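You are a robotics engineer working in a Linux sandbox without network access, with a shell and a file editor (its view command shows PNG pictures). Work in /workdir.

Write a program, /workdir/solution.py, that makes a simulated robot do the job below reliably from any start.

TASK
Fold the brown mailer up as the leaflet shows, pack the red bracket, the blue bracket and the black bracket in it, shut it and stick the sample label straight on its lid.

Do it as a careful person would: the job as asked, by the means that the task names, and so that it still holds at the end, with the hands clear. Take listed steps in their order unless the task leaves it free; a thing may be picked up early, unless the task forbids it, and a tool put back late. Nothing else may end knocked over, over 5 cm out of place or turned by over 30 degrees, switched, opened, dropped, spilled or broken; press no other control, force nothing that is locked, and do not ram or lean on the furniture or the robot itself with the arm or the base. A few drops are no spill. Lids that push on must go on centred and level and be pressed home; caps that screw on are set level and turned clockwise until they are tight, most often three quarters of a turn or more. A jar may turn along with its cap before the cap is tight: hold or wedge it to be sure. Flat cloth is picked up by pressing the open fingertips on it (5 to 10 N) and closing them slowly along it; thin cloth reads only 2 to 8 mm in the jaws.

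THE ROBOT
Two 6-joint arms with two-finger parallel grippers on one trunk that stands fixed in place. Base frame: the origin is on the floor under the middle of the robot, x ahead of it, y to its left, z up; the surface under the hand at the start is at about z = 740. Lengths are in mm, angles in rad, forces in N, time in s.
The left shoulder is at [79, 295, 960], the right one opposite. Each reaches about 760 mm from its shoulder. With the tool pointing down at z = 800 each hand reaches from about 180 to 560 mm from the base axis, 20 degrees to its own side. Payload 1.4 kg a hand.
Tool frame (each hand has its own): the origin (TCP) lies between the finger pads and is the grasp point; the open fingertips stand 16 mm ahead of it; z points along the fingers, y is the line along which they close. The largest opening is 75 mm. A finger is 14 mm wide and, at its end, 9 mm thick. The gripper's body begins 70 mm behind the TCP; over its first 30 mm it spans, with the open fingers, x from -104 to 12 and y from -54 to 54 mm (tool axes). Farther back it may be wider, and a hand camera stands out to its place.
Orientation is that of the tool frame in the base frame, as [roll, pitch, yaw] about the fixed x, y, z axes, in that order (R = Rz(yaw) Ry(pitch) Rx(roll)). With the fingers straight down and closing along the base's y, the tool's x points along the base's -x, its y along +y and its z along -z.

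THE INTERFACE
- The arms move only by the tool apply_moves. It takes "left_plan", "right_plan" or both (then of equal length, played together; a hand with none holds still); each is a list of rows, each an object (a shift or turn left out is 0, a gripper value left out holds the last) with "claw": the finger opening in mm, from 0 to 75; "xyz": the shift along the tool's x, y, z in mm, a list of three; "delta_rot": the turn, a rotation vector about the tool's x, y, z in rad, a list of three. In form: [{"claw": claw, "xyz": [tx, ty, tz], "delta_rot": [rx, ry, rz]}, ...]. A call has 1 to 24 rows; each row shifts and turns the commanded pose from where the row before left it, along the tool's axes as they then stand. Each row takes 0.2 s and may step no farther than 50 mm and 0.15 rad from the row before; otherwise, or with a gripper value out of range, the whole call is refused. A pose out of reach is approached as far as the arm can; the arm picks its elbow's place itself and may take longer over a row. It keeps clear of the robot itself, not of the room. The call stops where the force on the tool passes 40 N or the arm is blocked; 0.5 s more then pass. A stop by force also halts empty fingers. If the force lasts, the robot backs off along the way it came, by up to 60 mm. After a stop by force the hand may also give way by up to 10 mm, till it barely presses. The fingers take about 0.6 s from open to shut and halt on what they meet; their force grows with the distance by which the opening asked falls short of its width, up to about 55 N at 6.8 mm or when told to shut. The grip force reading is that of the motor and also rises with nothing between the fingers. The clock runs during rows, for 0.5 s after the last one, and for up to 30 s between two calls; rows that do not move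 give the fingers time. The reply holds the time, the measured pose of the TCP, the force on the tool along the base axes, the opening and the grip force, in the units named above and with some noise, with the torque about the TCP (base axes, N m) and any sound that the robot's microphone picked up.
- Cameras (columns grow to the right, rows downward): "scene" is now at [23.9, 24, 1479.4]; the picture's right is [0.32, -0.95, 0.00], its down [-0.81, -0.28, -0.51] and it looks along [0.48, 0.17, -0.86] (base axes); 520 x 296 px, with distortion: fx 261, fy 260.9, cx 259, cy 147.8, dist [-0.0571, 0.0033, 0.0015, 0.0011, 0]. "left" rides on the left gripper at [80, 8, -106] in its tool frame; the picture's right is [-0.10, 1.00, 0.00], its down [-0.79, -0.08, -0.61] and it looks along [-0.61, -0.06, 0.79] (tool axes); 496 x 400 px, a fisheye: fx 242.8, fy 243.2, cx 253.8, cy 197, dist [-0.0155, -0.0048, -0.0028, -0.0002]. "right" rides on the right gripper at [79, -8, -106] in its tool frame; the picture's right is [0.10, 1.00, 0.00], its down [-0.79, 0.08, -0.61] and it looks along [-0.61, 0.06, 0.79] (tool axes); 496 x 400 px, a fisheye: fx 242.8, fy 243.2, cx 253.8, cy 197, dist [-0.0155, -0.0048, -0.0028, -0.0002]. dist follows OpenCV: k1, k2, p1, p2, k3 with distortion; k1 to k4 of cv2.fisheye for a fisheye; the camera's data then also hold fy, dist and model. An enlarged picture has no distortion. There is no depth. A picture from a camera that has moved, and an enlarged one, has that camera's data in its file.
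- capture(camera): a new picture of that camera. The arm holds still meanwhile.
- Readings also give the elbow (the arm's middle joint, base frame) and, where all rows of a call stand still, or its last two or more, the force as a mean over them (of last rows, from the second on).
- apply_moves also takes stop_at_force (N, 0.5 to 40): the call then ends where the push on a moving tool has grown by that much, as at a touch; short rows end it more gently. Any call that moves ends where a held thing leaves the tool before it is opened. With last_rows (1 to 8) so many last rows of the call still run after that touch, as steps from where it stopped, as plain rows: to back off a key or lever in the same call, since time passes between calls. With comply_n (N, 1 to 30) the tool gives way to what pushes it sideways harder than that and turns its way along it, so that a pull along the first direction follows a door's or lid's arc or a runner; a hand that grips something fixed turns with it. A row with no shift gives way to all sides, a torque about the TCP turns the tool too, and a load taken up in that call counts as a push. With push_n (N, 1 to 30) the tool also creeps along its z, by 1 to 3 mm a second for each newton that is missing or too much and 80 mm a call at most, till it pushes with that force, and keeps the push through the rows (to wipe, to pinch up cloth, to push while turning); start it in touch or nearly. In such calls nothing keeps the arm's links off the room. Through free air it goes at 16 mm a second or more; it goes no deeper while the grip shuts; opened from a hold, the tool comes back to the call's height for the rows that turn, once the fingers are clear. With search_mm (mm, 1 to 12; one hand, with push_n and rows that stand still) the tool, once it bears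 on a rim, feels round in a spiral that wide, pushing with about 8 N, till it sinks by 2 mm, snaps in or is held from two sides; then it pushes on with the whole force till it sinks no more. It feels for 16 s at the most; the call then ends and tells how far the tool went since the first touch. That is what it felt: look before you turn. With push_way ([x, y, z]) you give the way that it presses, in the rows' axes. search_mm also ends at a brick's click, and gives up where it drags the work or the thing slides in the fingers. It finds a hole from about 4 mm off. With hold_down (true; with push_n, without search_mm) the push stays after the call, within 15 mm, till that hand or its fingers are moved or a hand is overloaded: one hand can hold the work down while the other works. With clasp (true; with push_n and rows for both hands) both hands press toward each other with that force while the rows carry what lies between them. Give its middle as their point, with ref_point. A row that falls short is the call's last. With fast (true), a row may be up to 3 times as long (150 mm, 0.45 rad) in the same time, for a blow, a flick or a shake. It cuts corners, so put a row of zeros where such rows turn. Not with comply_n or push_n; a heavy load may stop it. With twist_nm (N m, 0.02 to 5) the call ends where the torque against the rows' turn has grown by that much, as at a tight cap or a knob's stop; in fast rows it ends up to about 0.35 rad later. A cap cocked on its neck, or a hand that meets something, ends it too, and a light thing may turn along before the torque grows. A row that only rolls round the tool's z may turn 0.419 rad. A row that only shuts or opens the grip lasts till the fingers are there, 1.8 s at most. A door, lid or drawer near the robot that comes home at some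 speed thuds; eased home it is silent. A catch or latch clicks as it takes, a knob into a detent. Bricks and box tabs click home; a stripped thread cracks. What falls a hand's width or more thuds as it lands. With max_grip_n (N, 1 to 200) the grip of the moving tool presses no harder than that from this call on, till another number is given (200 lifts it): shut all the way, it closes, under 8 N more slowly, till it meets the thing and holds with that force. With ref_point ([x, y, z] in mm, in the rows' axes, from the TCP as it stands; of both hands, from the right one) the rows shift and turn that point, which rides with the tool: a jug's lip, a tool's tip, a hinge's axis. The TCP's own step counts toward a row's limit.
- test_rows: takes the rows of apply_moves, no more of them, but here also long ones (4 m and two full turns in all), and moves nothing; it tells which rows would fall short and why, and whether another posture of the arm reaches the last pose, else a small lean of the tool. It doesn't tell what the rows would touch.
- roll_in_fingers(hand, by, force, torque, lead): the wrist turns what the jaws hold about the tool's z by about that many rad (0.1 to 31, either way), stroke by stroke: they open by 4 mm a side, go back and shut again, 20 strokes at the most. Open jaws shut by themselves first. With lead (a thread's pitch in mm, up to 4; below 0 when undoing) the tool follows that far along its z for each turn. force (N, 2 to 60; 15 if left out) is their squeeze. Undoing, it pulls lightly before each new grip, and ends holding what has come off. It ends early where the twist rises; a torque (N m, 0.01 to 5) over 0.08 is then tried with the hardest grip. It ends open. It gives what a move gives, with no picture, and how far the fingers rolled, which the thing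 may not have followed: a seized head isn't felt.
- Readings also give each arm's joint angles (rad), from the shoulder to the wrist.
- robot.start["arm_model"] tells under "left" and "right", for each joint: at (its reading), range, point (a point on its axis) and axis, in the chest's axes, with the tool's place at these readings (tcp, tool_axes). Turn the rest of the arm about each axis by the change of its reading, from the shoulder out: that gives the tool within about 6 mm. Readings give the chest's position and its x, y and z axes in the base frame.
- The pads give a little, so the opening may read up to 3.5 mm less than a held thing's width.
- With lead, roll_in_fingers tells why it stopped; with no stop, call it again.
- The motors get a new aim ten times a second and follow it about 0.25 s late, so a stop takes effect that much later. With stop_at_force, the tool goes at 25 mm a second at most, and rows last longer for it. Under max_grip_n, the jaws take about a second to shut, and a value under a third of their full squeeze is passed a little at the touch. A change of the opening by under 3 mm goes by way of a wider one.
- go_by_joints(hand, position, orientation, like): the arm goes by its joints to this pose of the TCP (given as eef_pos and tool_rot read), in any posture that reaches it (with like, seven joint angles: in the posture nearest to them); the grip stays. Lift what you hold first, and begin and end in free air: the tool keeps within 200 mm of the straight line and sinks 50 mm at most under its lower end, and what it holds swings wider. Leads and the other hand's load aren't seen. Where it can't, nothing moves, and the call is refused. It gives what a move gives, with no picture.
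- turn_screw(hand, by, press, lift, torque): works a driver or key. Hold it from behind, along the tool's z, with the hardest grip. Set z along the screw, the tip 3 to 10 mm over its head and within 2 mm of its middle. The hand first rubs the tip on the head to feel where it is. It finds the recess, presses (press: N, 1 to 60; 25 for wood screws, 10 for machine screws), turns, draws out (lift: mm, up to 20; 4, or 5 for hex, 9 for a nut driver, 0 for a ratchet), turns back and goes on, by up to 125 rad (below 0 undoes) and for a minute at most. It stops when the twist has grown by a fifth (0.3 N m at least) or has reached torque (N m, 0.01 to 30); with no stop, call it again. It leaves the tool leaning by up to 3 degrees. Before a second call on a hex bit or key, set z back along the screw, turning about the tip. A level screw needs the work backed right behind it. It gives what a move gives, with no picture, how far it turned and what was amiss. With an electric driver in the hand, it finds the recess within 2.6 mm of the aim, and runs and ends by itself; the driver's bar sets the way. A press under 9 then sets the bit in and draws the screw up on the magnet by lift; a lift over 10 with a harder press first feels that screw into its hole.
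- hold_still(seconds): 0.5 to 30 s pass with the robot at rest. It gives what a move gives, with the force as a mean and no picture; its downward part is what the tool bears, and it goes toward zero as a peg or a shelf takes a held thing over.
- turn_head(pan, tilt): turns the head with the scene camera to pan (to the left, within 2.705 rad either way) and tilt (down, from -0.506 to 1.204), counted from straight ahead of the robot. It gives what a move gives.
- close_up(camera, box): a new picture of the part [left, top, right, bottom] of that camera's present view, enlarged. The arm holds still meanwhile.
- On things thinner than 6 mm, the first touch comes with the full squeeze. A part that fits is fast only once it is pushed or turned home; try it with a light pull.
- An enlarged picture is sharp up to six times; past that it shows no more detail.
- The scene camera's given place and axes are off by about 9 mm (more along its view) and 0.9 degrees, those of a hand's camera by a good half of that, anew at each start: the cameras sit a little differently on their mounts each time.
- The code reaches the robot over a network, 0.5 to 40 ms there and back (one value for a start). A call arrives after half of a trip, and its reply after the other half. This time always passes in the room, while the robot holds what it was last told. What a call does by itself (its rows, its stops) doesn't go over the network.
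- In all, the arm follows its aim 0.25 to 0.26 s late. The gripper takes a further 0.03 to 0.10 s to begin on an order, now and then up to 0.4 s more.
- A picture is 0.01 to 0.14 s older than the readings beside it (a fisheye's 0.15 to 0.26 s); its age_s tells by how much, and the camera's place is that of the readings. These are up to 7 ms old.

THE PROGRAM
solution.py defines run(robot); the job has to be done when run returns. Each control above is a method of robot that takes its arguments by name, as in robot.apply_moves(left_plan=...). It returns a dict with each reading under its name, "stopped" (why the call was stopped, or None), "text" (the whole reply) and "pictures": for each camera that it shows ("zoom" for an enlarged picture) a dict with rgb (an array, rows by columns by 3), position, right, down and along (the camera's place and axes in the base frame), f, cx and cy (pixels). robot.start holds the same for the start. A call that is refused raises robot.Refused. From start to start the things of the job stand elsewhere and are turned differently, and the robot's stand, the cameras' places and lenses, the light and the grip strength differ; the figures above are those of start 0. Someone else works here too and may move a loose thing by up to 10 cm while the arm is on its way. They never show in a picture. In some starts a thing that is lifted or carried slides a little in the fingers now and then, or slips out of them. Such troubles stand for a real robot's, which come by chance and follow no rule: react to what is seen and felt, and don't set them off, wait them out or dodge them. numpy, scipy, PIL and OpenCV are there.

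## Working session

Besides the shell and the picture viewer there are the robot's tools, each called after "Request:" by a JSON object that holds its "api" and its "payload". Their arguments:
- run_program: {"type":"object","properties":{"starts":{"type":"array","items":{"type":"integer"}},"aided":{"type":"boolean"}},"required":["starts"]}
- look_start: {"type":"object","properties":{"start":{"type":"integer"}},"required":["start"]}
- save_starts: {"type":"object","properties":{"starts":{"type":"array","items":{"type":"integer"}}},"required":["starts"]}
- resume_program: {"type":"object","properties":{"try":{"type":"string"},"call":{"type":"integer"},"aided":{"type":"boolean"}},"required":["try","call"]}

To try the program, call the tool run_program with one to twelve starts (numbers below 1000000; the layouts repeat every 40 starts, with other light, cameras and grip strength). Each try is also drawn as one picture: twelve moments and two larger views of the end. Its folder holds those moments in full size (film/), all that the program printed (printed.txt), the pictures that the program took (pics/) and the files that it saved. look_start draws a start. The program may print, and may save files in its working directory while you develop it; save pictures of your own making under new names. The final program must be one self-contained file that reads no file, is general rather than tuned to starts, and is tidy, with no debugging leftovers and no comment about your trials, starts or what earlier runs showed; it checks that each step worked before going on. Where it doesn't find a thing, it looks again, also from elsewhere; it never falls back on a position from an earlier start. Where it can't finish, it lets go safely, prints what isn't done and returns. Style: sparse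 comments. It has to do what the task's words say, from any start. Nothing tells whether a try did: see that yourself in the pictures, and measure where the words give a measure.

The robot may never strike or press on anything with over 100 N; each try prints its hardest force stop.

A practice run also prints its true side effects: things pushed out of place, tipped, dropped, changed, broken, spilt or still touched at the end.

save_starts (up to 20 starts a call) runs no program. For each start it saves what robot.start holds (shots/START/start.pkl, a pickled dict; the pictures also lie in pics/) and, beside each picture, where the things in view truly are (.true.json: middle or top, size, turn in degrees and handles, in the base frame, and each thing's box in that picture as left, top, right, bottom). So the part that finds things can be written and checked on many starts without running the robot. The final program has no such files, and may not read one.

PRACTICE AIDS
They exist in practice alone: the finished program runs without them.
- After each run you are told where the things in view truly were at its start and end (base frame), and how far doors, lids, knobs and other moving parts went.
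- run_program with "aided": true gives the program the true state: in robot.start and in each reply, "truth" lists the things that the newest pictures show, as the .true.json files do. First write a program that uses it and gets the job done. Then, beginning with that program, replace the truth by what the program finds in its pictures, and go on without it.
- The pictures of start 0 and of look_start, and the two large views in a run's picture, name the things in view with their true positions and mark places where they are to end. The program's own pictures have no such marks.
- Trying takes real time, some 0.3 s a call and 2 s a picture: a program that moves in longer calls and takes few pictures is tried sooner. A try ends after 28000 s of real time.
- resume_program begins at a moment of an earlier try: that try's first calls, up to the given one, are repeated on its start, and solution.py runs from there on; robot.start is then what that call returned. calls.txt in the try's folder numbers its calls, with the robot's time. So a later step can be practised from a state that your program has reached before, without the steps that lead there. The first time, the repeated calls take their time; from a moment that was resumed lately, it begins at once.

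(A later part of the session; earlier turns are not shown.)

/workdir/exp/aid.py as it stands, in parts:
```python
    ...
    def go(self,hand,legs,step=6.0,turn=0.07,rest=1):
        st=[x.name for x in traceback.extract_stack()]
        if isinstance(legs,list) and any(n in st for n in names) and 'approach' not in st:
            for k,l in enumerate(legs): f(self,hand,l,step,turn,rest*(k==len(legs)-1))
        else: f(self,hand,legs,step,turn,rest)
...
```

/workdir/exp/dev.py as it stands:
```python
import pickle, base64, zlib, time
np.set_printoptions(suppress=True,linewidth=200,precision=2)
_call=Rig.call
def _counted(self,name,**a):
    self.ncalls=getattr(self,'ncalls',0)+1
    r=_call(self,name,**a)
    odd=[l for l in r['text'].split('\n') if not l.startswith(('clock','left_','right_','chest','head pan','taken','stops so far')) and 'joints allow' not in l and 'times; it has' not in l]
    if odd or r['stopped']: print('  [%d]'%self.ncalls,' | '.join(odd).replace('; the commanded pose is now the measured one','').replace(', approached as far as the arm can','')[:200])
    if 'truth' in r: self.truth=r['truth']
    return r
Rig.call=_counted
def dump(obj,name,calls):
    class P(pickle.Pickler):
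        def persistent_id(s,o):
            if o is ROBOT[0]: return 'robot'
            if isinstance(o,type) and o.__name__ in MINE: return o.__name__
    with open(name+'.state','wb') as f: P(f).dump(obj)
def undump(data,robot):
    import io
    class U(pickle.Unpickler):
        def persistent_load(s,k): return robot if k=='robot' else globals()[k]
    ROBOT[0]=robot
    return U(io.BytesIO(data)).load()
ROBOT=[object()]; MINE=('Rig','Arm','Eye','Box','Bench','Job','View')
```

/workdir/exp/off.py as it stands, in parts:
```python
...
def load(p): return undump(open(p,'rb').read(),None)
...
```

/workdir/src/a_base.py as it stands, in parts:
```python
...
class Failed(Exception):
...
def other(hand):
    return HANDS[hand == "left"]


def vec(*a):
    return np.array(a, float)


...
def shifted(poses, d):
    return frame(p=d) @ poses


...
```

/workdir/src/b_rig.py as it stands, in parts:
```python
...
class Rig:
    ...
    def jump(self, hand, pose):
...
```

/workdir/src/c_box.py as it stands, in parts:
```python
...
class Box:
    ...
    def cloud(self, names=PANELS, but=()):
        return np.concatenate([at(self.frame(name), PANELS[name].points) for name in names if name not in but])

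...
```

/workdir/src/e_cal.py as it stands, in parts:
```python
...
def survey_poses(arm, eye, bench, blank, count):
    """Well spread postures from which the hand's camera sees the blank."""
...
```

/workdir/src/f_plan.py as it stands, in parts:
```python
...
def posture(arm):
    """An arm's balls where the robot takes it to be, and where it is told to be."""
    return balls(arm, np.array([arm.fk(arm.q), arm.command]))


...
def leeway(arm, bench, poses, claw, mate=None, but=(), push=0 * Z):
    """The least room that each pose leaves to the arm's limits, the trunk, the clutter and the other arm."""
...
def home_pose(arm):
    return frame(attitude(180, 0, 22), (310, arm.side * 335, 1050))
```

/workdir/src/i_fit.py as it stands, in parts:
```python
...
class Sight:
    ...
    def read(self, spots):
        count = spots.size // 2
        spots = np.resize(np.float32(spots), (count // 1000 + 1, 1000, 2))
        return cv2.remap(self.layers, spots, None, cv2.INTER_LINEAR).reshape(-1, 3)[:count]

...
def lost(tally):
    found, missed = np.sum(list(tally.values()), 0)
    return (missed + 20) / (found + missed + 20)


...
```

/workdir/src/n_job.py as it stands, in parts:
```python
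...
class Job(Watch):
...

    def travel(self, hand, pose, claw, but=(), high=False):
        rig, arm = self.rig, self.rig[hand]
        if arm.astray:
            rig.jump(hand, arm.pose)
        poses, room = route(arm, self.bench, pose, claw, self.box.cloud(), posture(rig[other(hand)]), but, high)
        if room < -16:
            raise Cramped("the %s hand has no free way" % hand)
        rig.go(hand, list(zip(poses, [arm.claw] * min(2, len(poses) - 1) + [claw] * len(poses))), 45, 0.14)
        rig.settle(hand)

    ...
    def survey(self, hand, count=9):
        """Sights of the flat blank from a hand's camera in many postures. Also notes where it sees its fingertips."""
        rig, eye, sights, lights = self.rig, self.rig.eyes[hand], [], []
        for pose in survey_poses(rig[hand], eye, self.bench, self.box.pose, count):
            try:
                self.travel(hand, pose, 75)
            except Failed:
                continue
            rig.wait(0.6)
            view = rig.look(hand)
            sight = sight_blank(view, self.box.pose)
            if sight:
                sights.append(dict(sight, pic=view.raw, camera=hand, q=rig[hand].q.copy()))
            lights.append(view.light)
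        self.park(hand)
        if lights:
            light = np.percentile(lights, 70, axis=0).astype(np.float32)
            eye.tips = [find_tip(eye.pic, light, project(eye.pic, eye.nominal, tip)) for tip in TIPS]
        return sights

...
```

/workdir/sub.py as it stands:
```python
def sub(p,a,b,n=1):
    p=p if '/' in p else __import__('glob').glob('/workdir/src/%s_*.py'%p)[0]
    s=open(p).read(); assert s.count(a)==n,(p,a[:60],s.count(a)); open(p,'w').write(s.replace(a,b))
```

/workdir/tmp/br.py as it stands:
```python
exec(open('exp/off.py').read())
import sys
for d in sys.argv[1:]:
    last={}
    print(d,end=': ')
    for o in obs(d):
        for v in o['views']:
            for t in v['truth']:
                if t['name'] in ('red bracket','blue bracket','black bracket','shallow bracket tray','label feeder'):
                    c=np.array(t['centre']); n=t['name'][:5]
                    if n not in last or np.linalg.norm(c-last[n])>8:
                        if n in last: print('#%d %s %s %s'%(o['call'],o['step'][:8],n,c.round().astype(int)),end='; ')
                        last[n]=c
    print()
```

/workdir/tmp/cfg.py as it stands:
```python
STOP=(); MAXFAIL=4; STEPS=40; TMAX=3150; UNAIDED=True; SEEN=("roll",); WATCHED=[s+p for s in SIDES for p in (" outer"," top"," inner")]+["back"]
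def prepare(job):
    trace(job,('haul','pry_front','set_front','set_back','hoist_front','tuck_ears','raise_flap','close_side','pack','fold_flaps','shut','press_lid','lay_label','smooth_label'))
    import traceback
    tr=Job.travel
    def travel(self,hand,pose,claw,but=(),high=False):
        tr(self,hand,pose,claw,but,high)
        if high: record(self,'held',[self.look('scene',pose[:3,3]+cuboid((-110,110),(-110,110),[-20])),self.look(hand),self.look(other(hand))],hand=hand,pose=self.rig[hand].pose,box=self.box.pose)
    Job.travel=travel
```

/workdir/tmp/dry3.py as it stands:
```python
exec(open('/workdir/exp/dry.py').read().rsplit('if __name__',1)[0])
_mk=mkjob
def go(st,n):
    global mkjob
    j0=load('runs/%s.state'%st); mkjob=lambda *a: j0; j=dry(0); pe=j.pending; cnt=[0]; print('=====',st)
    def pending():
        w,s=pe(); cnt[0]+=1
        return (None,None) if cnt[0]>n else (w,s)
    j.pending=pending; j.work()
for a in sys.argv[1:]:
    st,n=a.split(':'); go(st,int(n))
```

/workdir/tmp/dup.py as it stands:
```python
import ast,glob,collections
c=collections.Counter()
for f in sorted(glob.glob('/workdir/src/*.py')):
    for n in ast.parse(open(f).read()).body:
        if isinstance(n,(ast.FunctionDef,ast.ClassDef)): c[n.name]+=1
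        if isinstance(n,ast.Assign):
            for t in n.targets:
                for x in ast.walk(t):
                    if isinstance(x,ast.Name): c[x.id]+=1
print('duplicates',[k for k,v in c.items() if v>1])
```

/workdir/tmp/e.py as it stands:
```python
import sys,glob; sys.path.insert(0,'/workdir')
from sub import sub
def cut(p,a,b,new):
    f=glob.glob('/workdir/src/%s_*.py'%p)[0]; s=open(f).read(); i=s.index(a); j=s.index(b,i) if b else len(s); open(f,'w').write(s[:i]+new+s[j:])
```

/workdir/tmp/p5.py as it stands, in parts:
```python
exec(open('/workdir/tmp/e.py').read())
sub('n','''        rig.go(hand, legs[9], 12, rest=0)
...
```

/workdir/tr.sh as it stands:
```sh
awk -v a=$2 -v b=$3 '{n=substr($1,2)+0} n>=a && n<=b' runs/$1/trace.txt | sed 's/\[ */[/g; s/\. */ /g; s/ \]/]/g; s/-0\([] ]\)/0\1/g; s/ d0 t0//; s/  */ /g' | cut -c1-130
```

```bash
cd /workdir; grep -n "def route" -A60 src/f_plan.py; grep -n "def carry" -A70 src/n_job.py; grep -n "def work" -A110 src/n_job.py
```

```text
411:def route(arm, bench, goal, claw, cloud, mate, but=(), high=False):
412-    """Tool poses along straight joint motions that keep clear of everything, and the room lacking on them."""
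413-    start, end = arm.solve(arm.aim), arm.solve(goal)
414-    start = start if arm.margin(start) > 0 else arm.q
415-    if arm.margin(end) < 0:
416-        raise Failed("a pose is out of the %s arm's reach" % arm.hand)
417-    rng, rest, best = np.random.default_rng(0), arm.solve(home_pose(arm)), (-np.inf, None)
418-    heights = [(0, 0), (40, 40), (100, 40), (40, 100), (100, 100), (160, 160), (220, 220)]
419-    for attempt in range(70):
420-        up, down = heights[attempt % 7]
421-        vias = [lifted(arm, arm.aim, up), lifted(arm, goal, down)] if up else []
422-        if attempt >= 7:
423-            middle = (start + end) / 2 if attempt % 2 else rest
424-            via = middle + rng.normal(size=6) * (0.2, 0.25, 0.25, 0.3, 0.35, 0.5) * (attempt > 20)
425-            vias.insert(len(vias) // 2, np.clip(via, arm.limits[:, 0] + 0.1, arm.limits[:, 1] - 0.1))
426-        stations = [start] + vias + [end]
427-        q = np.concatenate([np.linspace(a, b, 2 + int(np.abs((b - a) * (18, 18, 14, 11, 11, 11)).max()))[1:]
428-                            for a, b in zip(stations, stations[1:])])
429-        poses = arm.truly(q)
430-        ends = np.minimum(np.arange(len(q)) + 1, np.arange(len(q))[::-1])
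431-        wanted, widest = np.minimum(ends * 6 - 4, 22), max(claw, arm.claw)
432-        score = (leeway(arm, bench, poses, widest, mate, but) - np.minimum(wanted, 14))[:-1].min(initial=9)
433-        if score > best[0]:
434-            free = np.min([elbow_room(poses, widest, cloud, NOTHING), elbow_room(poses, claw, cloud, NOTHING),
435-                           link_room(arm, poses, cloud), spread(poses, hand_points(widest))[..., 2].min(1) - TABLE,
436-                           (backed(poses, -85)[:, 2, 3] - TABLE - 60) if high else 99 + 0 * ends], 0)
437-            best = max(best, (min(score, (free - wanted)[:-1].min(initial=9)), q), key=lambda b: b[0])
438-        if best[0] >= (0 if attempt < 14 else -5):
439-            break
440-    return [arm.truly(q) for q in best[1][:-1]] + [goal], best[0]
441-
442-
443-def home_pose(arm):
444-    return frame(attitude(180, 0, 22), (310, arm.side * 335, 1050))
720:    def carry(self, colour, ends):
721-        """Moves a bracket to one of the poses that ends() gives."""
722-        def make():
723-            return [moving(hand, colour, self.brackets[colour], self.lies[colour], ends(), self.box.raised(), **manner)
724-                    for hand in HANDS for manner in MANNERS]
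725-
726-        rig, ways = self.rig, self.approach(make, look=self.watching(colour + " bracket", partial(self.spot, colour)))
727-        hand, legs, shift, before = ways.hand, ways.legs, np.eye(4), self.box.pose
728-        self.take(hand, legs[1], colour + " bracket")
729-        try:
730-            rig.go(hand, legs[2][0], 12)
731-            self.travel(hand, legs[3][0], 0, ways.but)
732-            if rig[hand].width > 1 and self.in_box(ways.ends[ways.way]):
733-                self.observe(hand)
734-                shift = self.box.pose @ inv(before)
735-                self.travel(hand, shift @ legs[3][0], 0, ways.but)
736-            if rig[hand].width < 1:
737-                raise Failed("the %s bracket has slipped out of the fingers" % colour)
738-        except Failed:
739-            if rig[hand].width > 1:
740-                self.travel(hand, legs[2][0], 0, ways.but)
741-                rig.go(hand, legs[1][0], 8)
742-            raise
743-        self.enter(hand, shifted(shift @ legs[4][0], Z * 8))
744-        rig.go(hand, shift @ legs[4][0], 4)
745-        rig.grip(hand, max(legs[4][1], rig[hand].width + 12))
746-        rig.go(hand, shift @ legs[5][0], 12, rest=0)
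747-        self.place_bracket(colour, shift @ ways.ends[ways.way], self.lies[colour])
748-        self.park(hand)
749-        self.observe()
750-        self.spot(colour, "scene")
751-
752-    def shelve(self, colour, path=np.eye(4)[None]):
753-        """Sets a bracket aside to the right, within easy reach and off the path along which the mailer is to shift."""
754-        swept = np.concatenate(spread(path, self.box.cloud()[::5]))
755-        spots = np.array([flat(x, y, rad(yaw)) for x in range(260, 521, 20) for y in range(-420, -59, 20) for yaw in (-90, -50)])
756-        corners = spread(spots, cuboid((-12, 12), (-33, 33), [30]))
757-        free = np.min([self.bench.distance(corners, but=[colour]), corners[..., 0].min(1) - self.bench.front + 20,
758-                       np.linalg.norm(spots[:, None, :3, 3] - swept, axis=-1).min(1) - 40], 0)
759-        worth = np.minimum(free, 45) - spots[:, 1, 3] / 8 - np.abs(spots[:, 0, 3] - 380) / 12 - 99 * (free < 22)
760-        spots = spots[np.argsort(-worth)[:6]]
761-        self.carry(colour, lambda: np.r_[spots, spots @ flat(0, 0, np.pi, 0)])
762-
763-    def picks(self, colour):
764-        pose, lies = self.brackets[colour], self.lies[colour]
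765-        choices = [moving(hand, colour, pose, lies, pose[None], NOTHING, **manner) for hand in HANDS for manner in MANNERS]
766-        return Beside(self.rig, self.bench.without(*self.brackets), choices, self.box.raised())
767-
768-    def pack(self, colour):
769-        for name in list(self.brackets):
770-            self.spot(name, "scene")
771-        if not self.in_box(self.brackets[colour]):
772-            if not self.packed or self.dislike(self.box.pose) > 6:
773-                picks = [self.picks(name) for name, pose in self.brackets.items() if not self.in_box(pose)]
774-                self.make_room(packing_work(self.box, picks), [flap_work(self.box)])
775-            try:
776-                self.carry(colour, self.free_slots)
777-            except Cramped:
778-                self.withdraw()
779-                self.shelve(colour)
780-        if self.in_box(self.brackets[colour]):
781-            self.stow(colour)
782-
783-    def free_slots(self):
784-        return slots(self.box, max(SLOTS, key=lambda x: min([34] + [abs(x - taken) for taken in self.packed.values()])))
785-
786-    def stow(self, colour):
787-        """A bracket in the mailer counts as packed once it is clear of where the flaps will go, or has been set anew."""
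788-        corners = at(inv(self.box.pose) @ self.brackets[colour], np.vstack(BRACKET[self.lies[colour]]))
789-        if (corners[:, 1].min() < -48 or np.abs(corners[:, 0]).max() > 72) and self.resets.count(colour) < 2:
790-            self.resets.append(colour)
1017:    def work(self):
1018-        """Where a step is cramped, or fails again and again, the mailer's place is shunned for its next try."""
1019-        tries = {}
1020-        while True:
1021-            what, step = self.pending()
1022-            tries[what] = tries.get(what, 0) + 1
1023-            if what is None:
1024-                return
1025-            if tries[what] > (16 if step == self.lift_front else 6):
1026-                raise Failed("couldn't " + what)
1027-            if tries[what] == 1:
1028-                self.shunned = []
1029-            elif tries[what] > 2 and step != self.lift_front:
1030-                self.shunned.append(self.box.pose)
1031-            try:
1032-                step()
1033-                self.park(*HANDS)
1034-                self.observe()
1035-            except self.troubles as trouble:
1036-                print("While trying to %s: %s" % (what, trouble))
1037-                if isinstance(trouble, (Cramped, Stopped)):
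1038-                    self.shunned.append(self.box.pose)
1039-                self.doubt = dict.fromkeys(self.box.angles, 25)
1040-                self.withdraw()
1041-                self.observe()
1042-
1043-
1044-def run(robot):
1045-    job = Job(robot)
1046-    try:
1047-        job.get_ready()
1048-        job.observe()
1049-        job.work()
1050-    except job.troubles as trouble:
1051-        print("Giving up: %s. Not done: %s." % (trouble, ", ".join(job.undone())))
1052-        if job.box:
1053-            job.withdraw()
```

```bash
cd /workdir; sed -n 1,166p src/b_rig.py; tail -30 runs/137_start117/printed.txt | cut -c1-400; sed -n 296,320p src/n_job.py; sed -n 1044,1070p src/n_job.py; grep -n "def survey_poses" -A40 src/*.py
```

```text
# ---------------------------------------------------------------- the robot

DOWN = np.diag([-1.0, 1.0, -1.0])


class Eye:
    """What a camera's true mount (error[:6]) and lens (error[6:9]) have beyond the given ones."""

    def __init__(self, pic):
        self.pic = {k: v for k, v in pic.items() if k != "rgb"}
        self.tone = bench_tone(pic)
        self.nominal = np.eye(4)
        self.error = np.zeros(9)
        self.tips = [None, None]

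    def corrected(self, pic, error=None):
        scale, du, dv = (self.error if error is None else error)[6:9]
        zoom = pic["f"] / self.pic["f"]
        return dict(pic, f=pic["f"] * (1 + scale), fy=pic.get("fy", pic["f"]) * (1 + scale),
                    cx=pic["cx"] + du * zoom, cy=pic["cy"] + dv * zoom)


class Rig:
    """Moves both hands along true poses and keeps track of what they were told."""

    def __init__(self, robot):
        self.robot = robot
        self.arms = {h: Arm(h, robot.start) for h in HANDS}
        self.last, self.clicks = robot.start, 0
        self.eyes = {name: Eye(pic) for name, pic in robot.start["pictures"].items()}
        for hand, arm in self.arms.items():
            self.eyes[hand].nominal = inv(arm.fk(arm.q)) @ camera_pose(robot.start["pictures"][hand])

    def __getitem__(self, hand):
        return self.arms[hand]

    def call(self, name, **args):
        reply = getattr(self.robot, name)(**args)
        if "left_eef_pos" in reply:
            self.last = reply
            for arm in self.arms.values():
                arm.note(reply)
        self.clicks += sum(line.count("click") for line in reply["text"].splitlines() if line.startswith("heard"))
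        return reply

    def wait(self, seconds):
        self.call("hold_still", seconds=seconds)

    def send(self, rows):
        """One call of rows, each a dict hand -> (commanded pose, opening)."""
        plans = {}
        for hand in rows[0]:
            arm = self[hand]
            plans[hand + "_plan"] = plan = []
            for pose, arm.claw in (row[hand] for row in rows):
                step = inv(arm.command) @ pose
                shift, turn = step[:3, 3].round(1), rotvec(step[:3, :3]).round(3)
                plan.append({"xyz": shift.tolist(), "delta_rot": turn.tolist(), "claw": float(np.clip(arm.claw, 0, 75))})
                arm.command = arm.command @ frame(rot(turn), shift)
        return self.heed(self.call("apply_moves", **plans))

    def heed(self, reply):
        """Notes what a stop, or a pose not reached, has done to the commanded poses."""
        for hand, arm in self.arms.items():
            short = re.search(hand + r" hand out of reach.*?: row ([\d, ]+)\(.*?short by ([\d.]+) mm and ([\d.]+) rad", reply["text"])
            if short:
                arm.astray += len(short[1].split(",")) * (1 + float(short[2]) + 60 * float(short[3]))
            if reply["stopped"]:
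                arm.command, arm.astray = arm.read, 0.0
        return reply

    def play(self, rows, restore=True):
        """Plays rows, and takes them up again where card has merely slid out of the fingers.
        Any stop relaxes both arms, so an idle hand has its push restored."""
        holds = {hand: (arm.command, arm.claw) for hand, arm in self.arms.items()}
        moving, slips = list(rows[0]), 0
        while rows:
            batch, here = [], {hand: self[hand].command for hand in rows[0]}
            for row in rows:
                count = int(max(max(np.divide(gap(here[h], row[h][0]), (49, 0.147))) for h in row)) + 1
                batch += [{h: (blend(here[h], row[h][0], (k + 1) / count), row[h][1]) for h in row} for k in range(count)]
                here = {h: row[h][0] for h in row}
            reply, rows = self.send(batch[:24]), batch[24:]
            if "meet the other arm" in reply["text"]:
                for hand in here:
                    self[hand].astray += 99
                    self[hand].forget()
                raise Cramped("the arms are in each other's way")
            why = reply["stopped"] or ("a hand fell short" if max(self[hand].astray for hand in here) > 25 else "")
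            if "left the tool" in why and slips < 4:
                done = int(re.search(r"in row (\d+)", reply["text"])[1])
                rows, slips = [dict(holds, **row) for row in batch[done - 1:]], slips + 1
            elif why:
                for hand in moving:
                    self[hand].forget()
                idle = {hand: hold for hand, hold in holds.items() if hand not in moving}
                if reply["stopped"] and idle and restore:
                    self.play([idle], False)
                raise (Stopped if reply["stopped"] else Failed)(why)

    def move(self, step=25.0, turn=0.12, rest=0, **ways):
        """ways: hand -> leg or legs; a leg is a true pose, or (pose, opening), or (pose, opening, push)."""
        ways = {h: w if isinstance(w, list) else [w] for h, w in ways.items()}
        rows, here = [], {h: (self[h].aim, self[h].claw, self[h].push) for h in ways}
        for k in range(max(map(len, ways.values()))):
            goals = {}
            for hand, way in ways.items():
                leg = way[min(k, len(way) - 1)]
                leg = leg if isinstance(leg, tuple) else (leg,)
                goals[hand] = leg + (None, here[hand][1], np.zeros(3))[len(leg):]
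            count = int(np.ceil(max(max(*np.divide(gap(here[h][0], goals[h][0]), (step, turn)), 1,
                                        np.linalg.norm(goals[h][2] - here[h][2]) / 4) for h in ways)))
            for s in np.arange(1, count + 1) / count:
                rows.append({})
                for hand in ways:
                    (a, ca, fa), (b, cb, fb) = here[hand], goals[hand]
                    rows[-1][hand] = self[hand].order(blend(a, b, s), fa + s * (fb - fa)), ca + s * (cb - ca)
            here = goals
        self.play(rows + rows[-1:] * rest)

    def go(self, hand, legs, step=6.0, turn=0.07, rest=1):
        self.move(step, turn, rest, **{hand: legs})

    @contextmanager
    def gently(self, hand, force):
        """For the time that a grip is to squeeze no harder than a force."""
        still = {hand + "_plan": [{"xyz": [0, 0, 0]}]}
        self.heed(self.call("apply_moves", max_grip_n=force, **still))
        try:
            yield
        finally:
            self.grip(hand, self[hand].width + 6, 0)
            self.heed(self.call("apply_moves", max_grip_n=200, **still))

    def strive(self, hand, legs, *pace, **more):
        """As go, for legs that bear on something. Tells whether the arm got through."""
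        try:
            self.go(hand, legs, *pace, **more)
        except Stopped:
            return False
        return True

    def press(self, hand, leg, *pace, **more):
        """A leg that ends in a hard push; if that stops the arm, it is tried more gently."""
        pose, claw, push = leg
        if not any(self.strive(hand, (pose, claw, push * share), *pace, **more) for share in (1, 0.7, 0.45)):
            raise Stopped("the %s arm is held up" % hand)

    def settle(self, hand):
        """After a move through free air: allows for where the arm has come to rest."""
        arm = self[hand]
        arm.bias = np.clip(arm.bias + 0.8 * (arm.q - arm.want), -0.025, 0.025)

    def jump(self, hand, pose):
        arm = self[hand]
        q = arm.solve(pose)
        order = arm.fk(q)
        reply = self.call("go_by_joints", hand=hand, position=order[:3, 3].tolist(),
                          orientation=Rotation.from_matrix(order[:3, :3]).as_euler("xyz").tolist(),
                          like=np.insert(q, 2, 0).tolist())
        arm.command, arm.astray, arm.bias = order, 0.0, np.zeros(6)
        self.heed(reply)
        arm.forget()

                hands.pop(0)
            if not hands:
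                break
        else:
            raise Failed("the flat mailer isn't to be seen well")
        self.box = Box(adjust(rig, placings)[0][-1])
        self.bench = find_bench(rig.look("scene"))
        self.seek("label", self.spot_label)
        for colour in BRACKETS:
            self.seek(colour + " bracket", partial(self.spot, colour))

    # ------------------------------------------------------------ making room

    def rate(self, bench, works, places, floor):
        room = np.full(len(places), 99.0)
        for work in works:
            k = np.flatnonzero(room > floor)
            if len(k):
                rooms = [rate_places(self.rig, bench, places[k], *needs, floor) for needs in work.values()]
                room[k] = np.minimum(room[k], np.max(rooms, 0))
        return room - self.dislike(places)

    def dislike(self, places):
        """A mark against places near those where the work has proved cramped."""
        return sum(12 * np.exp(-(distances(places, pose) / 40) ** 2) for pose in self.shunned)
def run(robot):
    job = Job(robot)
    try:
        job.get_ready()
        job.observe()
        job.work()
    except job.troubles as trouble:
        print("Giving up: %s. Not done: %s." % (trouble, ", ".join(job.undone())))
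        if job.box:
            job.withdraw()
src/e_cal.py:9:def survey_poses(arm, eye, bench, blank, count):
src/e_cal.py-10-    """Well spread postures from which the hand's camera sees the blank."""
src/e_cal.py-11-    target = at(blank, (0, 50, 0))
src/e_cal.py-12-    bearing = np.arctan2(*(target - arm.points[0])[1::-1])
src/e_cal.py-13-    found = []
src/e_cal.py-14-    for roll in rad(np.arange(-100, 101, 25)):
src/e_cal.py-15-        for pitch in rad([-10, 10, 30, 50]):
src/e_cal.py-16-            for lean in rad([-25, 0, 25]):
src/e_cal.py-17-                for aside in (-0.25, 0.25):
src/e_cal.py-18-                    r = rot(Z * bearing) @ rot(-Y * pitch) @ rot(X * lean) @ rot(Z * roll) @ DOWN
src/e_cal.py-19-                    ray = r @ eye.nominal[:3, :3] @ unit([aside, -0.3, 1])
src/e_cal.py-20-                    if ray[2] > -0.55:
src/e_cal.py-21-                        continue
src/e_cal.py-22-                    place = target + ray * 265 / ray[2] - r @ eye.nominal[:3, 3]
src/e_cal.py-23-                    pose = frame(r, place)
src/e_cal.py-24-                    wrist = at(pose, (-44, 0, -150))
src/e_cal.py-25-                    if not (880 < place[2] < 1000 and -60 < arm.side * wrist[1] + 150 < 540 and place[0] < 560):
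src/e_cal.py-26-                        continue
src/e_cal.py-27-                    q = arm.solve(pose)
src/e_cal.py-28-                    if arm.margin(q) > 0.12 and bench.distance(at(pose, hand_points(75))[None])[0] > 45 \
src/e_cal.py-29-                            and leeway(arm, bench, pose[None], 75)[0] > 12:
src/e_cal.py-30-                        found.append((pose, q))
src/e_cal.py-31-    chosen = []
src/e_cal.py-32-    while found and len(chosen) < count:
src/e_cal.py-33-        apart = [min([np.linalg.norm((q - c) * [2, 1.5, 1.5, 1.5, 1.5, 0.7]) for _, c in chosen], default=-abs(q[5]))
src/e_cal.py-34-                 for _, q in found]
src/e_cal.py-35-        chosen.append(found.pop(int(np.argmax(apart))))
src/e_cal.py-36-    return [pose for pose, q in sorted(chosen, key=lambda c: c[1][5])]
src/e_cal.py-37-
src/e_cal.py-38-
src/e_cal.py-39-def adjust(rig, placings):
src/e_cal.py-40-    """Fits joints, cameras and the blank's poses to all sights. placings: [(rough blank pose, sights)]."""
src/e_cal.py-41-    spread, index = [], {}
src/e_cal.py-42-
src/e_cal.py-43-    def add(key, values):
src/e_cal.py-44-        index[key] = slice(len(spread), len(spread) + len(values))
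src/e_cal.py-45-        spread.extend(values)
src/e_cal.py-46-
src/e_cal.py-47-    terms = []
src/e_cal.py-48-    for name in rig.eyes:
src/e_cal.py-49-        add(name, EYE_SPREAD * (1.5 if name == "scene" else 1))
```

```bash
cd /workdir; tail -30 runs/137_start117/printed.txt | cut -c1-600; tail -8 runs/137_start117/calls.txt | cut -c1-500; python3 lg.py 137:117 | tail -20 | cut -c1-400; grep -n "def forget" -B3 -A12 src/a_base.py; grep -n "def leeway" -A30 src/f_plan.py;  grep -n "def solve" -A25 src/a_base.py
```

```text
42 61.9 s capture
43 64.6 s apply_moves
44 65.7 s hold_still
45 65.8 s capture
46 69.0 s apply_moves
47 70.1 s hold_still
48 70.2 s capture
49 71.1 s apply_moves
== 137:117 ; [49] right meet 12.0
Traceback (most recent call last):; File "solution.py", line 3577, in run; ROBOT[0]=robot; job=Job(robot); job.get_ready(); job.observe(); ~~~~~~~~~~~~~^^; File "solution.py", line 2657, in get_ready; sights = self.survey(hands[0]); File "solution.py", line 2629, in survey; self.travel(hand, pose, 75); ~~~~~~~~~~~^^^^^^^^^^^^^^^^; File "solution.py", line 2491, in travel; rig.jump(hand, arm.pose);
Refused: it found no way there; nothing moved

172-        self.note(start)
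173-        self.forget()
174-
175:    def forget(self):
176-        """Takes where the arm is for where it should be."""
177-        self.aim, self.want, self.push = self.pose, self.q, np.zeros(3)
178-        self.trend = self.lag = np.zeros(6)
179-
180-    def note(self, reply):
181-        self.q = np.array(reply[self.hand + "_joint angles"])[JOINTS]
182-        self.lag = (self.want - self.q) * self.push.any()
183-        self.read = read_pose(reply, self.hand)
184-        self.force = np.array(reply[self.hand + "_wrist_force"])
185-        self.width, self.squeeze = reply[self.hand + "_width"], reply[self.hand + "_grip_force"]
186-
187-    def links(self, q):
165:def leeway(arm, bench, poses, claw, mate=None, but=(), push=0 * Z):
166-    """The least room that each pose leaves to the arm's limits, the trunk, the clutter and the other arm."""
167-    free = reach(arm, poses)
168-    k = np.flatnonzero(free > 0)
169-    if len(k):
170-        b, hand = balls(arm, poses[k]), spread(poses[k], hand_points(claw))
171-        found = [free[k], bench.distance(hand, 4, but), bench.distance(b[:, LINKS], RADII[LINKS] + 4)]
172-        stances = [(poses[k], b, hand)]
173-        if np.abs(push).max() > 3:
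174-            orders, stretch = told(arm, poses[k], np.broadcast_to(push, (len(poses), 3))[k])
175-            found.append(125 - 100 * stretch)
176-            stances.append((orders, balls(arm, orders), spread(orders, hand_points(claw))))
177-        for stance, b, hand in stances:
178-            found += [(trunk_gap(b) - RADII).min(1), trunk_gap(hand).min(1)]
179-            if mate is not None:
180-                found.append(0.7 * apart(balls(arm, as_read(arm, stance)), mate) - 4)
181-        free[k] = np.nan_to_num(np.min(found, 0), nan=-99)
182-    return free
183-
184-
185-def elbow_room(poses, claw, cloud, touched):
186-    """The least room that each pose leaves to the bench top and the mailer. The fingers may meet `touched`."""
187-    upper = hand_points(claw)
188-    free = (poses[:, 2, :3] @ upper[upper[:, 2] < -20].T).min(1) + poses[:, 2, 3] - TABLE
189-    k = np.flatnonzero(free > -5)
190-    fingers, body = gaps(poses[k], claw, touched)
191-    free[k] = np.min([free[k], body, np.where(fingers > 0, 99, 12 + 4 * fingers), *gaps(poses[k], claw, cloud)], 0)
192-    return free
193-
194-
195-def link_room(arm, poses, cloud):
236:    def solve(self, goal):
237-        """Joint readings that put the tool truly at goal."""
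238-        q = self.ik(inv(self.shoulder(self.error)) @ goal)
239-        return q - self.error[:6] - self.sag(q)
240-
241-    def strain(self, q, force):
242-        """How far the command has to lead each joint for the tips to press with a force."""
243-        links = self.links(q)
244-        tip = links[-1] @ self.tool @ np.r_[self.contact, 1]
245-        return SOFT / 1000 * np.stack([dot(l[..., :3, :3] @ a, np.cross((tip - l @ np.r_[p, 1])[..., :3], force))
246-                                       for l, a, p in zip(links, self.axes, self.points)], -1)
247-
248-    def stretch(self, a, b):
249-        """The gap between two postures. Much beyond 1, the robot takes the arm for blocked."""
250-        d = self.fk(a) - self.fk(b)
251-        return np.maximum(np.linalg.norm(d[..., :3, 3], axis=-1) / 96, np.linalg.norm(d[..., :3, :3], axis=(-2, -1)) / 0.395)
252-
253-    def order(self, goal, push):
254-        """The next pose to command so that the tool is at goal while its tips press with push (N)."""
255-        q = self.solve(goal)
256-        if self.margin(q) < 0:
257-            raise Failed("a pose is out of the %s arm's reach" % self.hand)
258-        self.trend = np.clip(self.trend + (q - self.want) / 0.004, -1, 1)
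259-        self.aim, self.want, self.push = goal, q, push
260-        lead = DRAG * self.trend - self.bias
261-        if push.any():
```

```bash
cd /workdir; bash tr.sh 137_start89 924 934 | cut -c1-330; sed -n 924,934p runs/137_start89/calls.txt; python3 lg.py 137:89 905 940 | cut -c1-1500; python3 tmp/br.py 137_start89 | tail -12 | cut -c1-250; grep -n "def moving" -A32 src/g_ways.py; grep -n "class Bench" -A40 src/*.py | cut -c1-200
```

```text
#926 m r [169 -26 13] err [1 1 -1] [0 0 0] w47 5/48 g0 F2 
#927 m r [169 -26 13] err [0 2 -1] [0 0 0] w47 5/48 g0 F2 
#928 g r [168 -26 14] err [0 2 0] [0 0 0] w12 5/0 g56 F0 
#929 m r [169 -29 85] err [1 -2 1] [0 0 0] w12 5/0 g56 F2 
924 1671.2 s capture
925 1672.8 s apply_moves
926 1675.2 s apply_moves
927 1676.2 s apply_moves
928 1677.5 s apply_moves
929 1679.5 s apply_moves
930 1681.7 s apply_moves
931 1686.3 s apply_moves
932 1686.3 s close_up
933 1687.1 s apply_moves
934 1688.2 s apply_moves
== 137:89 ; #905 (443 133 -81) d4 rt=80 ri=100 rfe=90 rbe=90
pack blu #905 2544s c378; place (420 5 -90) 16 ['4'] 10s
WTT pack blue bracket: blue bracket has slipped out of fingers; withdraw #931
137_start89: #689 close_si red b [ 510 -163  758]; #939 pack blue  [  90 -481   18]; 
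504:def moving(hand, name, start, lies, ends, cloud, claw=48, twists=(-20, 0, 20), leans=(0,)):
505-    """A grip across a bracket takes it from one pose to any of the others. Jaws set askew turn it as they shut."""
506-    camera, tilt, twist, lean, end = options((90, 270), (-46, -36, -24, -12, 0, 12, 24, 36, 46), twists, leans,
507-                                             range(len(ends)))
508-    ways = Ways(hand, np.abs(tilt) / 12 + np.abs(twist) / 9 + np.abs(lean) / 5, but=[name])
509-    ways.ends, r = ends[end.astype(int)], attitude(camera, camera + 180, tilt)
510-    claw, height, held = (claw + 13, 8, 36) if lies else (claw, 14, 8)
511-    hold, askew = tip_at(r, Z * height), tipped(Z, twist) @ tipped(Y, lean) @ r
512-    pick = tip_at(askew, xyz(-lean / 20, 0, height))
513-    pick[:, 2, 3] += np.maximum(3 - pick[:, 2, 3] - tip_corners(askew, claw)[..., 2].min(1), 0)
514-    pick = start @ pick
515-    own = np.r_[cuboid((-7, 7), (-33, -20, 20, 33), (8, 22, 36)), cuboid((-12, 12), (-22, 0, 22), [6])]
516-    ways.add(backed(pick, 60), claw, cloud)
517-    ways.add(pick, claw, cloud, at(start @ LYING if lies else start, own))
518-    ways.add(shifted(pick, Z * 70), held)
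519-    ways.add(shifted(ways.ends @ hold, Z * 70), held, cloud)
520-    ways.add(ways.ends @ hold, held + 16, cloud)
521-    ways.add(backed(ways.ends @ hold, 75), held + 16, cloud)
522-    return ways
523-
524-
525-MANNERS = ({}, {"claw": 62, "twists": (-42, 42)}, {"claw": 38, "twists": (-35, -18, 0, 18, 35), "leans": (-42, -24, 24, 42)})
526-
527-
528-def slots(box, x):
529-    return np.array([box.pose @ flat(x, 6, yaw, CARD + 1) for yaw in (0, np.pi)])
530-
531-
532-FAR_END = (0, 24)
533-
534-
535-def label_places(box):
536-    return [box.pose @ flat(18, 4, turn, 59) for turn in (0, np.pi)]
src/f_plan.py:103:class Bench:
src/f_plan.py-104-    """The bench's front edge, and blocks (pose of the middle, half sizes) around all that must not be touched."""
src/f_plan.py-105-
src/f_plan.py-106-    def __init__(self):
src/f_plan.py-107-        self.front = 0.0
src/f_plan.py-108-        self.blocks = {}
src/f_plan.py-109-
src/f_plan.py-110-    def put(self, name, pose, xs, ys, zs):
src/f_plan.py-111-        limits = vec(xs, ys, zs)
src/f_plan.py-112-        self.blocks[name] = pose @ frame(p=limits.mean(1)), np.ptp(limits, axis=1) / 2
src/f_plan.py-113-
src/f_plan.py-114-    def without(self, *names):
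src/f_plan.py-115-        bench = Bench()
src/f_plan.py-116-        bench.front, bench.blocks = self.front, {name: block for name, block in self.blocks.items() if name not in names}
src/f_plan.py-117-        return bench
src/f_plan.py-118-
src/f_plan.py-119-    def solids(self, *names):
src/f_plan.py-120-        return [np.maximum(at(pose, half * vec(*product((-1, 1), repeat=3))), (-9999, -9999, TABLE))
src/f_plan.py-121-                for name, (pose, half) in self.blocks.items() if name in names]
src/f_plan.py-122-
src/f_plan.py-123-    def distance(self, points, radii=0.0, but=()):
src/f_plan.py-124-        """The least gap to the blocks for each of a stack of point sets."""
src/f_plan.py-125-        least, points = np.full(len(points), 50.0), np.ascontiguousarray(np.moveaxis(points, -1, 0), np.float32)
src/f_plan.py-126-        low, high = points.min(2).T - np.max(radii) - 50, points.max(2).T + np.max(radii) + 50
src/f_plan.py-127-        for name, (pose, half) in self.blocks.items():
src/f_plan.py-128-            extent = np.abs(pose[:3, :3]) @ half
src/f_plan.py-129-            near = ((low < pose[:3, 3] + extent) & (high > pose[:3, 3] - extent)).all(1)
src/f_plan.py-130-            if name not in but and near.any():
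src/f_plan.py-131-                local = np.tensordot(np.float32(pose[:3, :3].T), points[:, near] - np.float32(pose[:3, 3, None, None]), 1)
src/f_plan.py-132-                beyond = np.abs(local) - np.float32(half[:, None, None])
src/f_plan.py-133-                found = np.sqrt((np.maximum(beyond, 0) ** 2).sum(0)) + np.minimum(beyond.max(0), 0)
src/f_plan.py-134-                least[near] = np.minimum(least[near], (found - radii).min(1))
src/f_plan.py-135-        return least
src/f_plan.py-136-
src/f_plan.py-137-
src/f_plan.py-138-def trunk_gap(points):
src/f_plan.py-139-    x, y, z = np.moveaxis(points, -1, 0)
src/f_plan.py-140-    return np.minimum(*[np.hypot(np.maximum(a, 0), np.maximum(b, 0)) + np.minimum(np.maximum(a, b), 0)
src/f_plan.py-141-                        for a, b in ((x - 166, z - 864), (x - 88, np.minimum(np.abs(y) - 240, z - 1000)))])
src/f_plan.py-142-
src/f_plan.py-143-
```

```bash
cd /workdir; for d in runs/137_start* runs/136_start*; do echo -n "$d "; tail -1 $d/calls.txt | cut -c1-40; done; grep -n "astray" src/*.py | cut -c1-150; grep -n "Refused\|troubles =" src/*.py; grep -n "^#93[01]\|^#92[89]" runs/137_start89/*.txt | cut -c1-250; ls runs/137_start89; sed -n 60,119p src/n_job.py; sed -n 985,1016p src/n_job.py; nproc
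```

```text
runs/137_start100 1056 1858.8 s capture
runs/137_start102 1246 2124.7 s capture
runs/137_start106 953 1744.8 s capture
runs/137_start107 1008 1886.5 s capture
runs/137_start110 1011 1896.2 s capture
runs/137_start117 49 71.1 s apply_moves
runs/137_start118 921 1728.7 s capture
runs/137_start80 1283 2285.3 s capture
runs/137_start81 972 1829.6 s capture
runs/137_start86 949 1759.9 s capture
runs/137_start89 972 1747.7 s capture
runs/137_start91 1316 2331.2 s capture
runs/136_start26 791 1326.9 s capture
runs/136_start27 850 1440.3 s capture
runs/136_start28 999 1596.5 s capture
runs/136_start29 981 1745.9 s capture
runs/136_start30 654 1285.8 s capture
runs/136_start31 1098 1884.2 s capture
runs/136_start32 1034 1799.6 s capture
runs/136_start33 922 1534.1 s capture
runs/136_start34 1003 1841.9 s capture
runs/136_start35 1076 1954.8 s capture
runs/136_start37 850 1501.7 s capture
runs/136_start54 616 1143.6 s capture
src/a_base.py:168:        self.astray = 0.0
src/b_rig.py:69:                arm.astray += len(short[1].split(",")) * (1 + float(short[2]) + 60 * float(short[3]))
src/b_rig.py:71:                arm.command, arm.astray = arm.read, 0.0
src/b_rig.py:88:                    self[hand].astray += 99
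src/b_rig.py:91:            why = reply["stopped"] or ("a hand fell short" if max(self[hand].astray for hand in here) > 25 else "")
src/b_rig.py:163:        arm.command, arm.astray, arm.bias = order, 0.0, np.zeros(6)
src/n_job.py:122:        if arm.astray:
src/n_job.py:207:            if arm.astray:
src/n_job.py:116:        return Failed, self.rig.robot.Refused, ValueError, IndexError
runs/137_start89/trace.txt:365:#928 g r [168. -26.  14.] err [ 0.  2. -0.] [-0. -0. -0.] w12.5/0 g56 F0  d0 t0
runs/137_start89/trace.txt:366:#929 m r [169. -29.  85.] err [ 1. -2.  1.] [-0. -0. -0.] w12.5/0 g56 F2  d0 t0
calls.txt
film
film.png
log.txt
obs.pkl
pics
printed.txt
s103.state
s127.state
s151.state
s196.state
s240.state
s274.state
s328.state
s388.state
s482.state
s537.state
s629.state
s673.state
s83.state
s838.state
s905.state
s944.state
s972.state
solution.py
trace.txt


def side_works(box, side):
    """The stretches that close a side: the ears, raising the flap, and rolling it over."""
    ears = [name for name in EARS[side] if box.angles[name] < 62]
    tucked, holder = box.bent(dict.fromkeys(ears, 86)), other(side)
    pin, base, roll, curl = side_pin(box, holder), base_pin(box, holder), rolling(tucked, side), curling(tucked, side)
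    tucks = [tucking(box.bent(dict.fromkeys(ears[:k], 86)), side, ear) for k, ear in enumerate(ears)]
    stretches = ([pin, *tucks, *[ways.part(-1).helped(pin) for ways in tucks]],
                 [curl, lifting(tucked, side), base, copy(curl).helped(base, slice(4, 11, 3))],
                 [roll, pin, copy(roll).helped(pin, slice(5, None, 4))])
    return [Work(SIDE_PLACE, **{side: ([box], needs)}) for needs in stretches]


def packing_work(box, picks):
    """The mailer must also leave the fingers room at the brackets beside it and under its lid."""
    ways = [moving("right", "", slots(box, x)[0], False, slots(box, x), box.raised(), twists=[0]) for x in SLOTS[::2]]
    shapes = [box] + [box.moved(box.pose @ frame(p=vec(x, -20, -30))) for x in (-20, 20)]
    return Work(LID_PLACE, right=(shapes, ways + picks))


def flap_work(box):
    work = Work(LID_PLACE)
    for holder in [hand for hand in HANDS if box.angles[hand + " wing"] < 20] or HANDS:
        first, second = other(holder) + " wing", holder + " wing"
        pinched = box.bent({first: 172})
        tucked = pinched.bent({"tuck": 53})
        needs = [(second, holding(box, holder)), (first, bending(box, other(holder), first)),
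                 (None, folding(box.bent({first: 35}), other(holder))), ("tuck", bending(pinched, holder, "tuck")),
                 (second, bending(tucked, holder, second)), (None, folding(tucked.bent({second: 35}), holder))]
        work[holder] = [box], [ways for name, ways in needs if box.angles.get(name, 0) < 20]
    return work


def shutting_work(box):
    if box.angles["tuck"] < 30:
        box = box.bent({"lid": 22, "tuck": 53, "left wing": 103, "right wing": 103})
    stops = {hand: backing(box, other(hand)) for hand in HANDS}
    return Work(SHUT_PLACE, **{hand: ([box], [stop, shutting(box, hand).helped(stop, slice(1, None, 3))])
                               for hand, stop in stops.items()})


def closed(box):
    return box.bent({"back": 84, "lid": 97, "tuck": 88, "left wing": 90, "right wing": 90})


# ---------------------------------------------------------------- the job

class Job(Watch):
    def __init__(self, robot):
        super().__init__(robot)
        self.packed, self.shunned, self.pressed, self.labelled = {}, [], False, False
        self.tabs, self.resets, self.shuttings, self.laid = dict.fromkeys(SIDES, 0), [], 0, None

    @property
    def troubles(self):
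        return Failed, self.rig.robot.Refused, ValueError, IndexError

    # ------------------------------------------------------------ moving about

            if angles["front"] < 79:
                return "set the front wall upright", self.set_front
            if angles["back"] < 79:
                return "set the back wall upright", self.set_back
        for side in SIDES:
            if side not in self.locked:
                raised = angles[side + " outer"] > 20
                if min(angles[name] for name in EARS[side]) < (45 if raised else 58) and not self.rolled(side):
                    return "tuck the %s ears in" % side, partial(self.tuck_ears, side)
                if not raised:
                    return "raise the %s flap" % side, partial(self.raise_flap, side)
                return "roll the %s wall over" % side, partial(self.close_side, side)
        if self.brackets:
            colour = min(self.brackets, key=lambda c: (not self.in_box(self.brackets[c]), self.brackets[c][0, 3]))
            return "pack the %s bracket" % colour, partial(self.pack, colour)
        if angles["back"] + angles["lid"] < 155:
            if angles["lid"] < 45 and (min(angles["left wing"], angles["right wing"]) < 84 or angles["tuck"] < 35):
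                return "fold the wings and the tuck", self.fold_flaps
            return "shut the lid", self.shut
        if not self.pressed or angles["back"] + angles["lid"] < 176:
            return "press the lid home", self.press_lid
        if self.laid is None:
            return "lay the label on the lid", self.lay_label
        if not self.labelled:
            return "press the label on", self.smooth_label
        return None, None

    def undone(self):
        stages = {"fold the mailer up": len(self.locked) == 2, "pack the brackets": len(self.packed) == len(BRACKETS),
                  "shut the lid": self.pressed, "stick the label on": self.labelled}
        return [what for what, done in stages.items() if not done]

2
```

```bash
cd /workdir; cat > tmp/p138.py <<'EOF'
exec(open('/workdir/tmp/e.py').read())
sub('n', '''    def travel(self, hand, pose, claw, but=(), high=False):
        rig, arm = self.rig, self.rig[hand]
        if arm.astray:
            rig.jump(hand, arm.pose)
        poses, room = route(arm, self.bench, pose, claw, self.box.cloud(), posture(rig[other(hand)]), but, high)
''', '''    def regain(self, hand):
        """After a pose not reached: gives the arm a known command again, as near as may be to where it is."""
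        arm = self.rig[hand]
        for pose in [shifted(arm.pose, vec(0, arm.side, 1) * away) for away in (0, 30, 80)] + [home_pose(arm)]:
            if arm.astray:
                with suppress(self.rig.robot.Refused):
                    return self.rig.jump(hand, pose)
        if arm.astray:
            raise Failed("the %s arm finds no way out" % hand)

    def travel(self, hand, pose, claw, but=(), high=False, laden=False):
        rig, arm = self.rig, self.rig[hand]
        self.regain(hand)
        poses, room = route(arm, self.bench, pose, claw, self.box.cloud(), posture(rig[other(hand)]), but, high, laden)
''')
sub('n', '''            if arm.astray:
                rig.jump(hand, arm.pose)
            rig.go(hand, arm.pose, 15, rest=0)
''', '''            self.regain(hand)
            rig.go(hand, arm.pose, 15, rest=0)
''')
sub('n', '''        for pose in survey_poses(rig[hand], eye, self.bench, self.box.pose, count):
            try:
                self.travel(hand, pose, 75)
            except Failed:
''', '''        for pose in survey_poses(rig[hand], eye, self.bench, self.box.pose, posture(rig[other(hand)]), count):
            try:
                self.travel(hand, pose, 75)
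            except self.troubles:
''')
sub('e', 'def survey_poses(arm, eye, bench, blank, count):', 'def survey_poses(arm, eye, bench, blank, mate, count):')
sub('e', 'and leeway(arm, bench, pose[None], 75)[0] > 12:', 'and leeway(arm, bench, pose[None], 75, mate)[0] > 12:')
sub('f', 'def route(arm, bench, goal, claw, cloud, mate, but=(), high=False):', '''def exposure(bench, poses):
    """How far a way leads toward the bench's edge, or high above it, where a thing that slips out might be lost."""
    x, _, z = poses[:, :3, 3].T
    return max(min(bench.front + 90, x[0], x[-1]) - x.min(), z.max() - max(z[0], z[-1]) - 110)


def route(arm, bench, goal, claw, cloud, mate, but=(), high=False, laden=False):''')
sub('f', '''[:-1].min(initial=9)
        if score > best[0]:
''', '''[:-1].min(initial=9)
        if laden:
            score = min(score, max(-exposure(bench, poses) / 8, -8))
        if score > best[0]:
''')
sub('n', 'self.travel(hand, legs[3][0], 0, ways.but)', 'self.travel(hand, legs[3][0], 0, ways.but, laden=True)')
sub('n', '''            if tries[what] > (16 if step == self.lift_front else 6):
                raise Failed("couldn't " + what)
''', '''            if tries[what] > (16 if step == self.lift_front else 6):
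                raise Failed("couldn't " + what)
            if tries[what] > 1 and self.rig.last["clock"] > PATIENCE:
                raise Failed("out of time to " + what)
''')
sub('n', '''class Job(Watch):
''', '''PATIENCE = 3300  # s on the robot's clock, after which no step is tried anew


class Job(Watch):
''')
EOF
python3 tmp/p138.py; grep -n "^def vec\|^def shifted" -A4 src/*.py; grep -n "survey_poses\|route(" src/*.py exp/dev.py exp/aid.py | cut -c1-160; python3 tmp/dup.py; python3 - <<'EOF'
import pickle,glob
f=sorted(glob.glob('/workdir/shots/*/start.pkl'))[0]
s=pickle.load(open(f,'rb')); print(list(s.keys()), s['clock'])
EOF
python3 build.py exp/dev.py tmp/cfg.py exp/aid.py; timeout 60 python3 tmp/dry3.py 137_start89/s905:1 2>&1 | tail -8 | cut -c1-400
```

```text
src/a_base.py:40:def vec(*a):
src/a_base.py-41-    return np.array(a, float)
src/a_base.py-42-
src/a_base.py-43-
src/a_base.py-44-def unit(v):
--
src/a_base.py:110:def shifted(poses, d):
src/a_base.py-111-    return frame(p=d) @ poses
src/a_base.py-112-
src/a_base.py-113-
src/a_base.py-114-def turns(v):
src/e_cal.py:9:def survey_poses(arm, eye, bench, blank, mate, count):
src/f_plan.py:417:def route(arm, bench, goal, claw, cloud, mate, but=(), high=False, laden=False):
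src/n_job.py:136:        poses, room = route(arm, self.bench, pose, claw, self.box.cloud(), posture(rig[other(hand)]), but, high, laden)
src/n_job.py:270:        for pose in survey_poses(rig[hand], eye, self.bench, self.box.pose, posture(rig[other(hand)]), count):
duplicates []
['stopped', 'text', 'clock', 'left_eef_pos', 'left_tool_rot', 'left_wrist_force', 'left_ft_torque', 'left_width', 'left_grip_force', 'left_joint angles', 'left_elbow', 'right_eef_pos', 'right_tool_rot', 'right_wrist_force', 'right_ft_torque', 'right_width', 'right_grip_force', 'right_joint angles', 'right_elbow', 'chest position', 'chest axes', 'head pan, tilt', 'pictures', 'arm_model'] 0.0
===== 137_start89/s905
pack the blue bracket (443 133 -81)
   place (420 5 -90) 18 ['4'] 14s
   make_room/haul left room 28 1s
   pack/carry right room 9 3s
pack the red bracket (420 5 -90)
```

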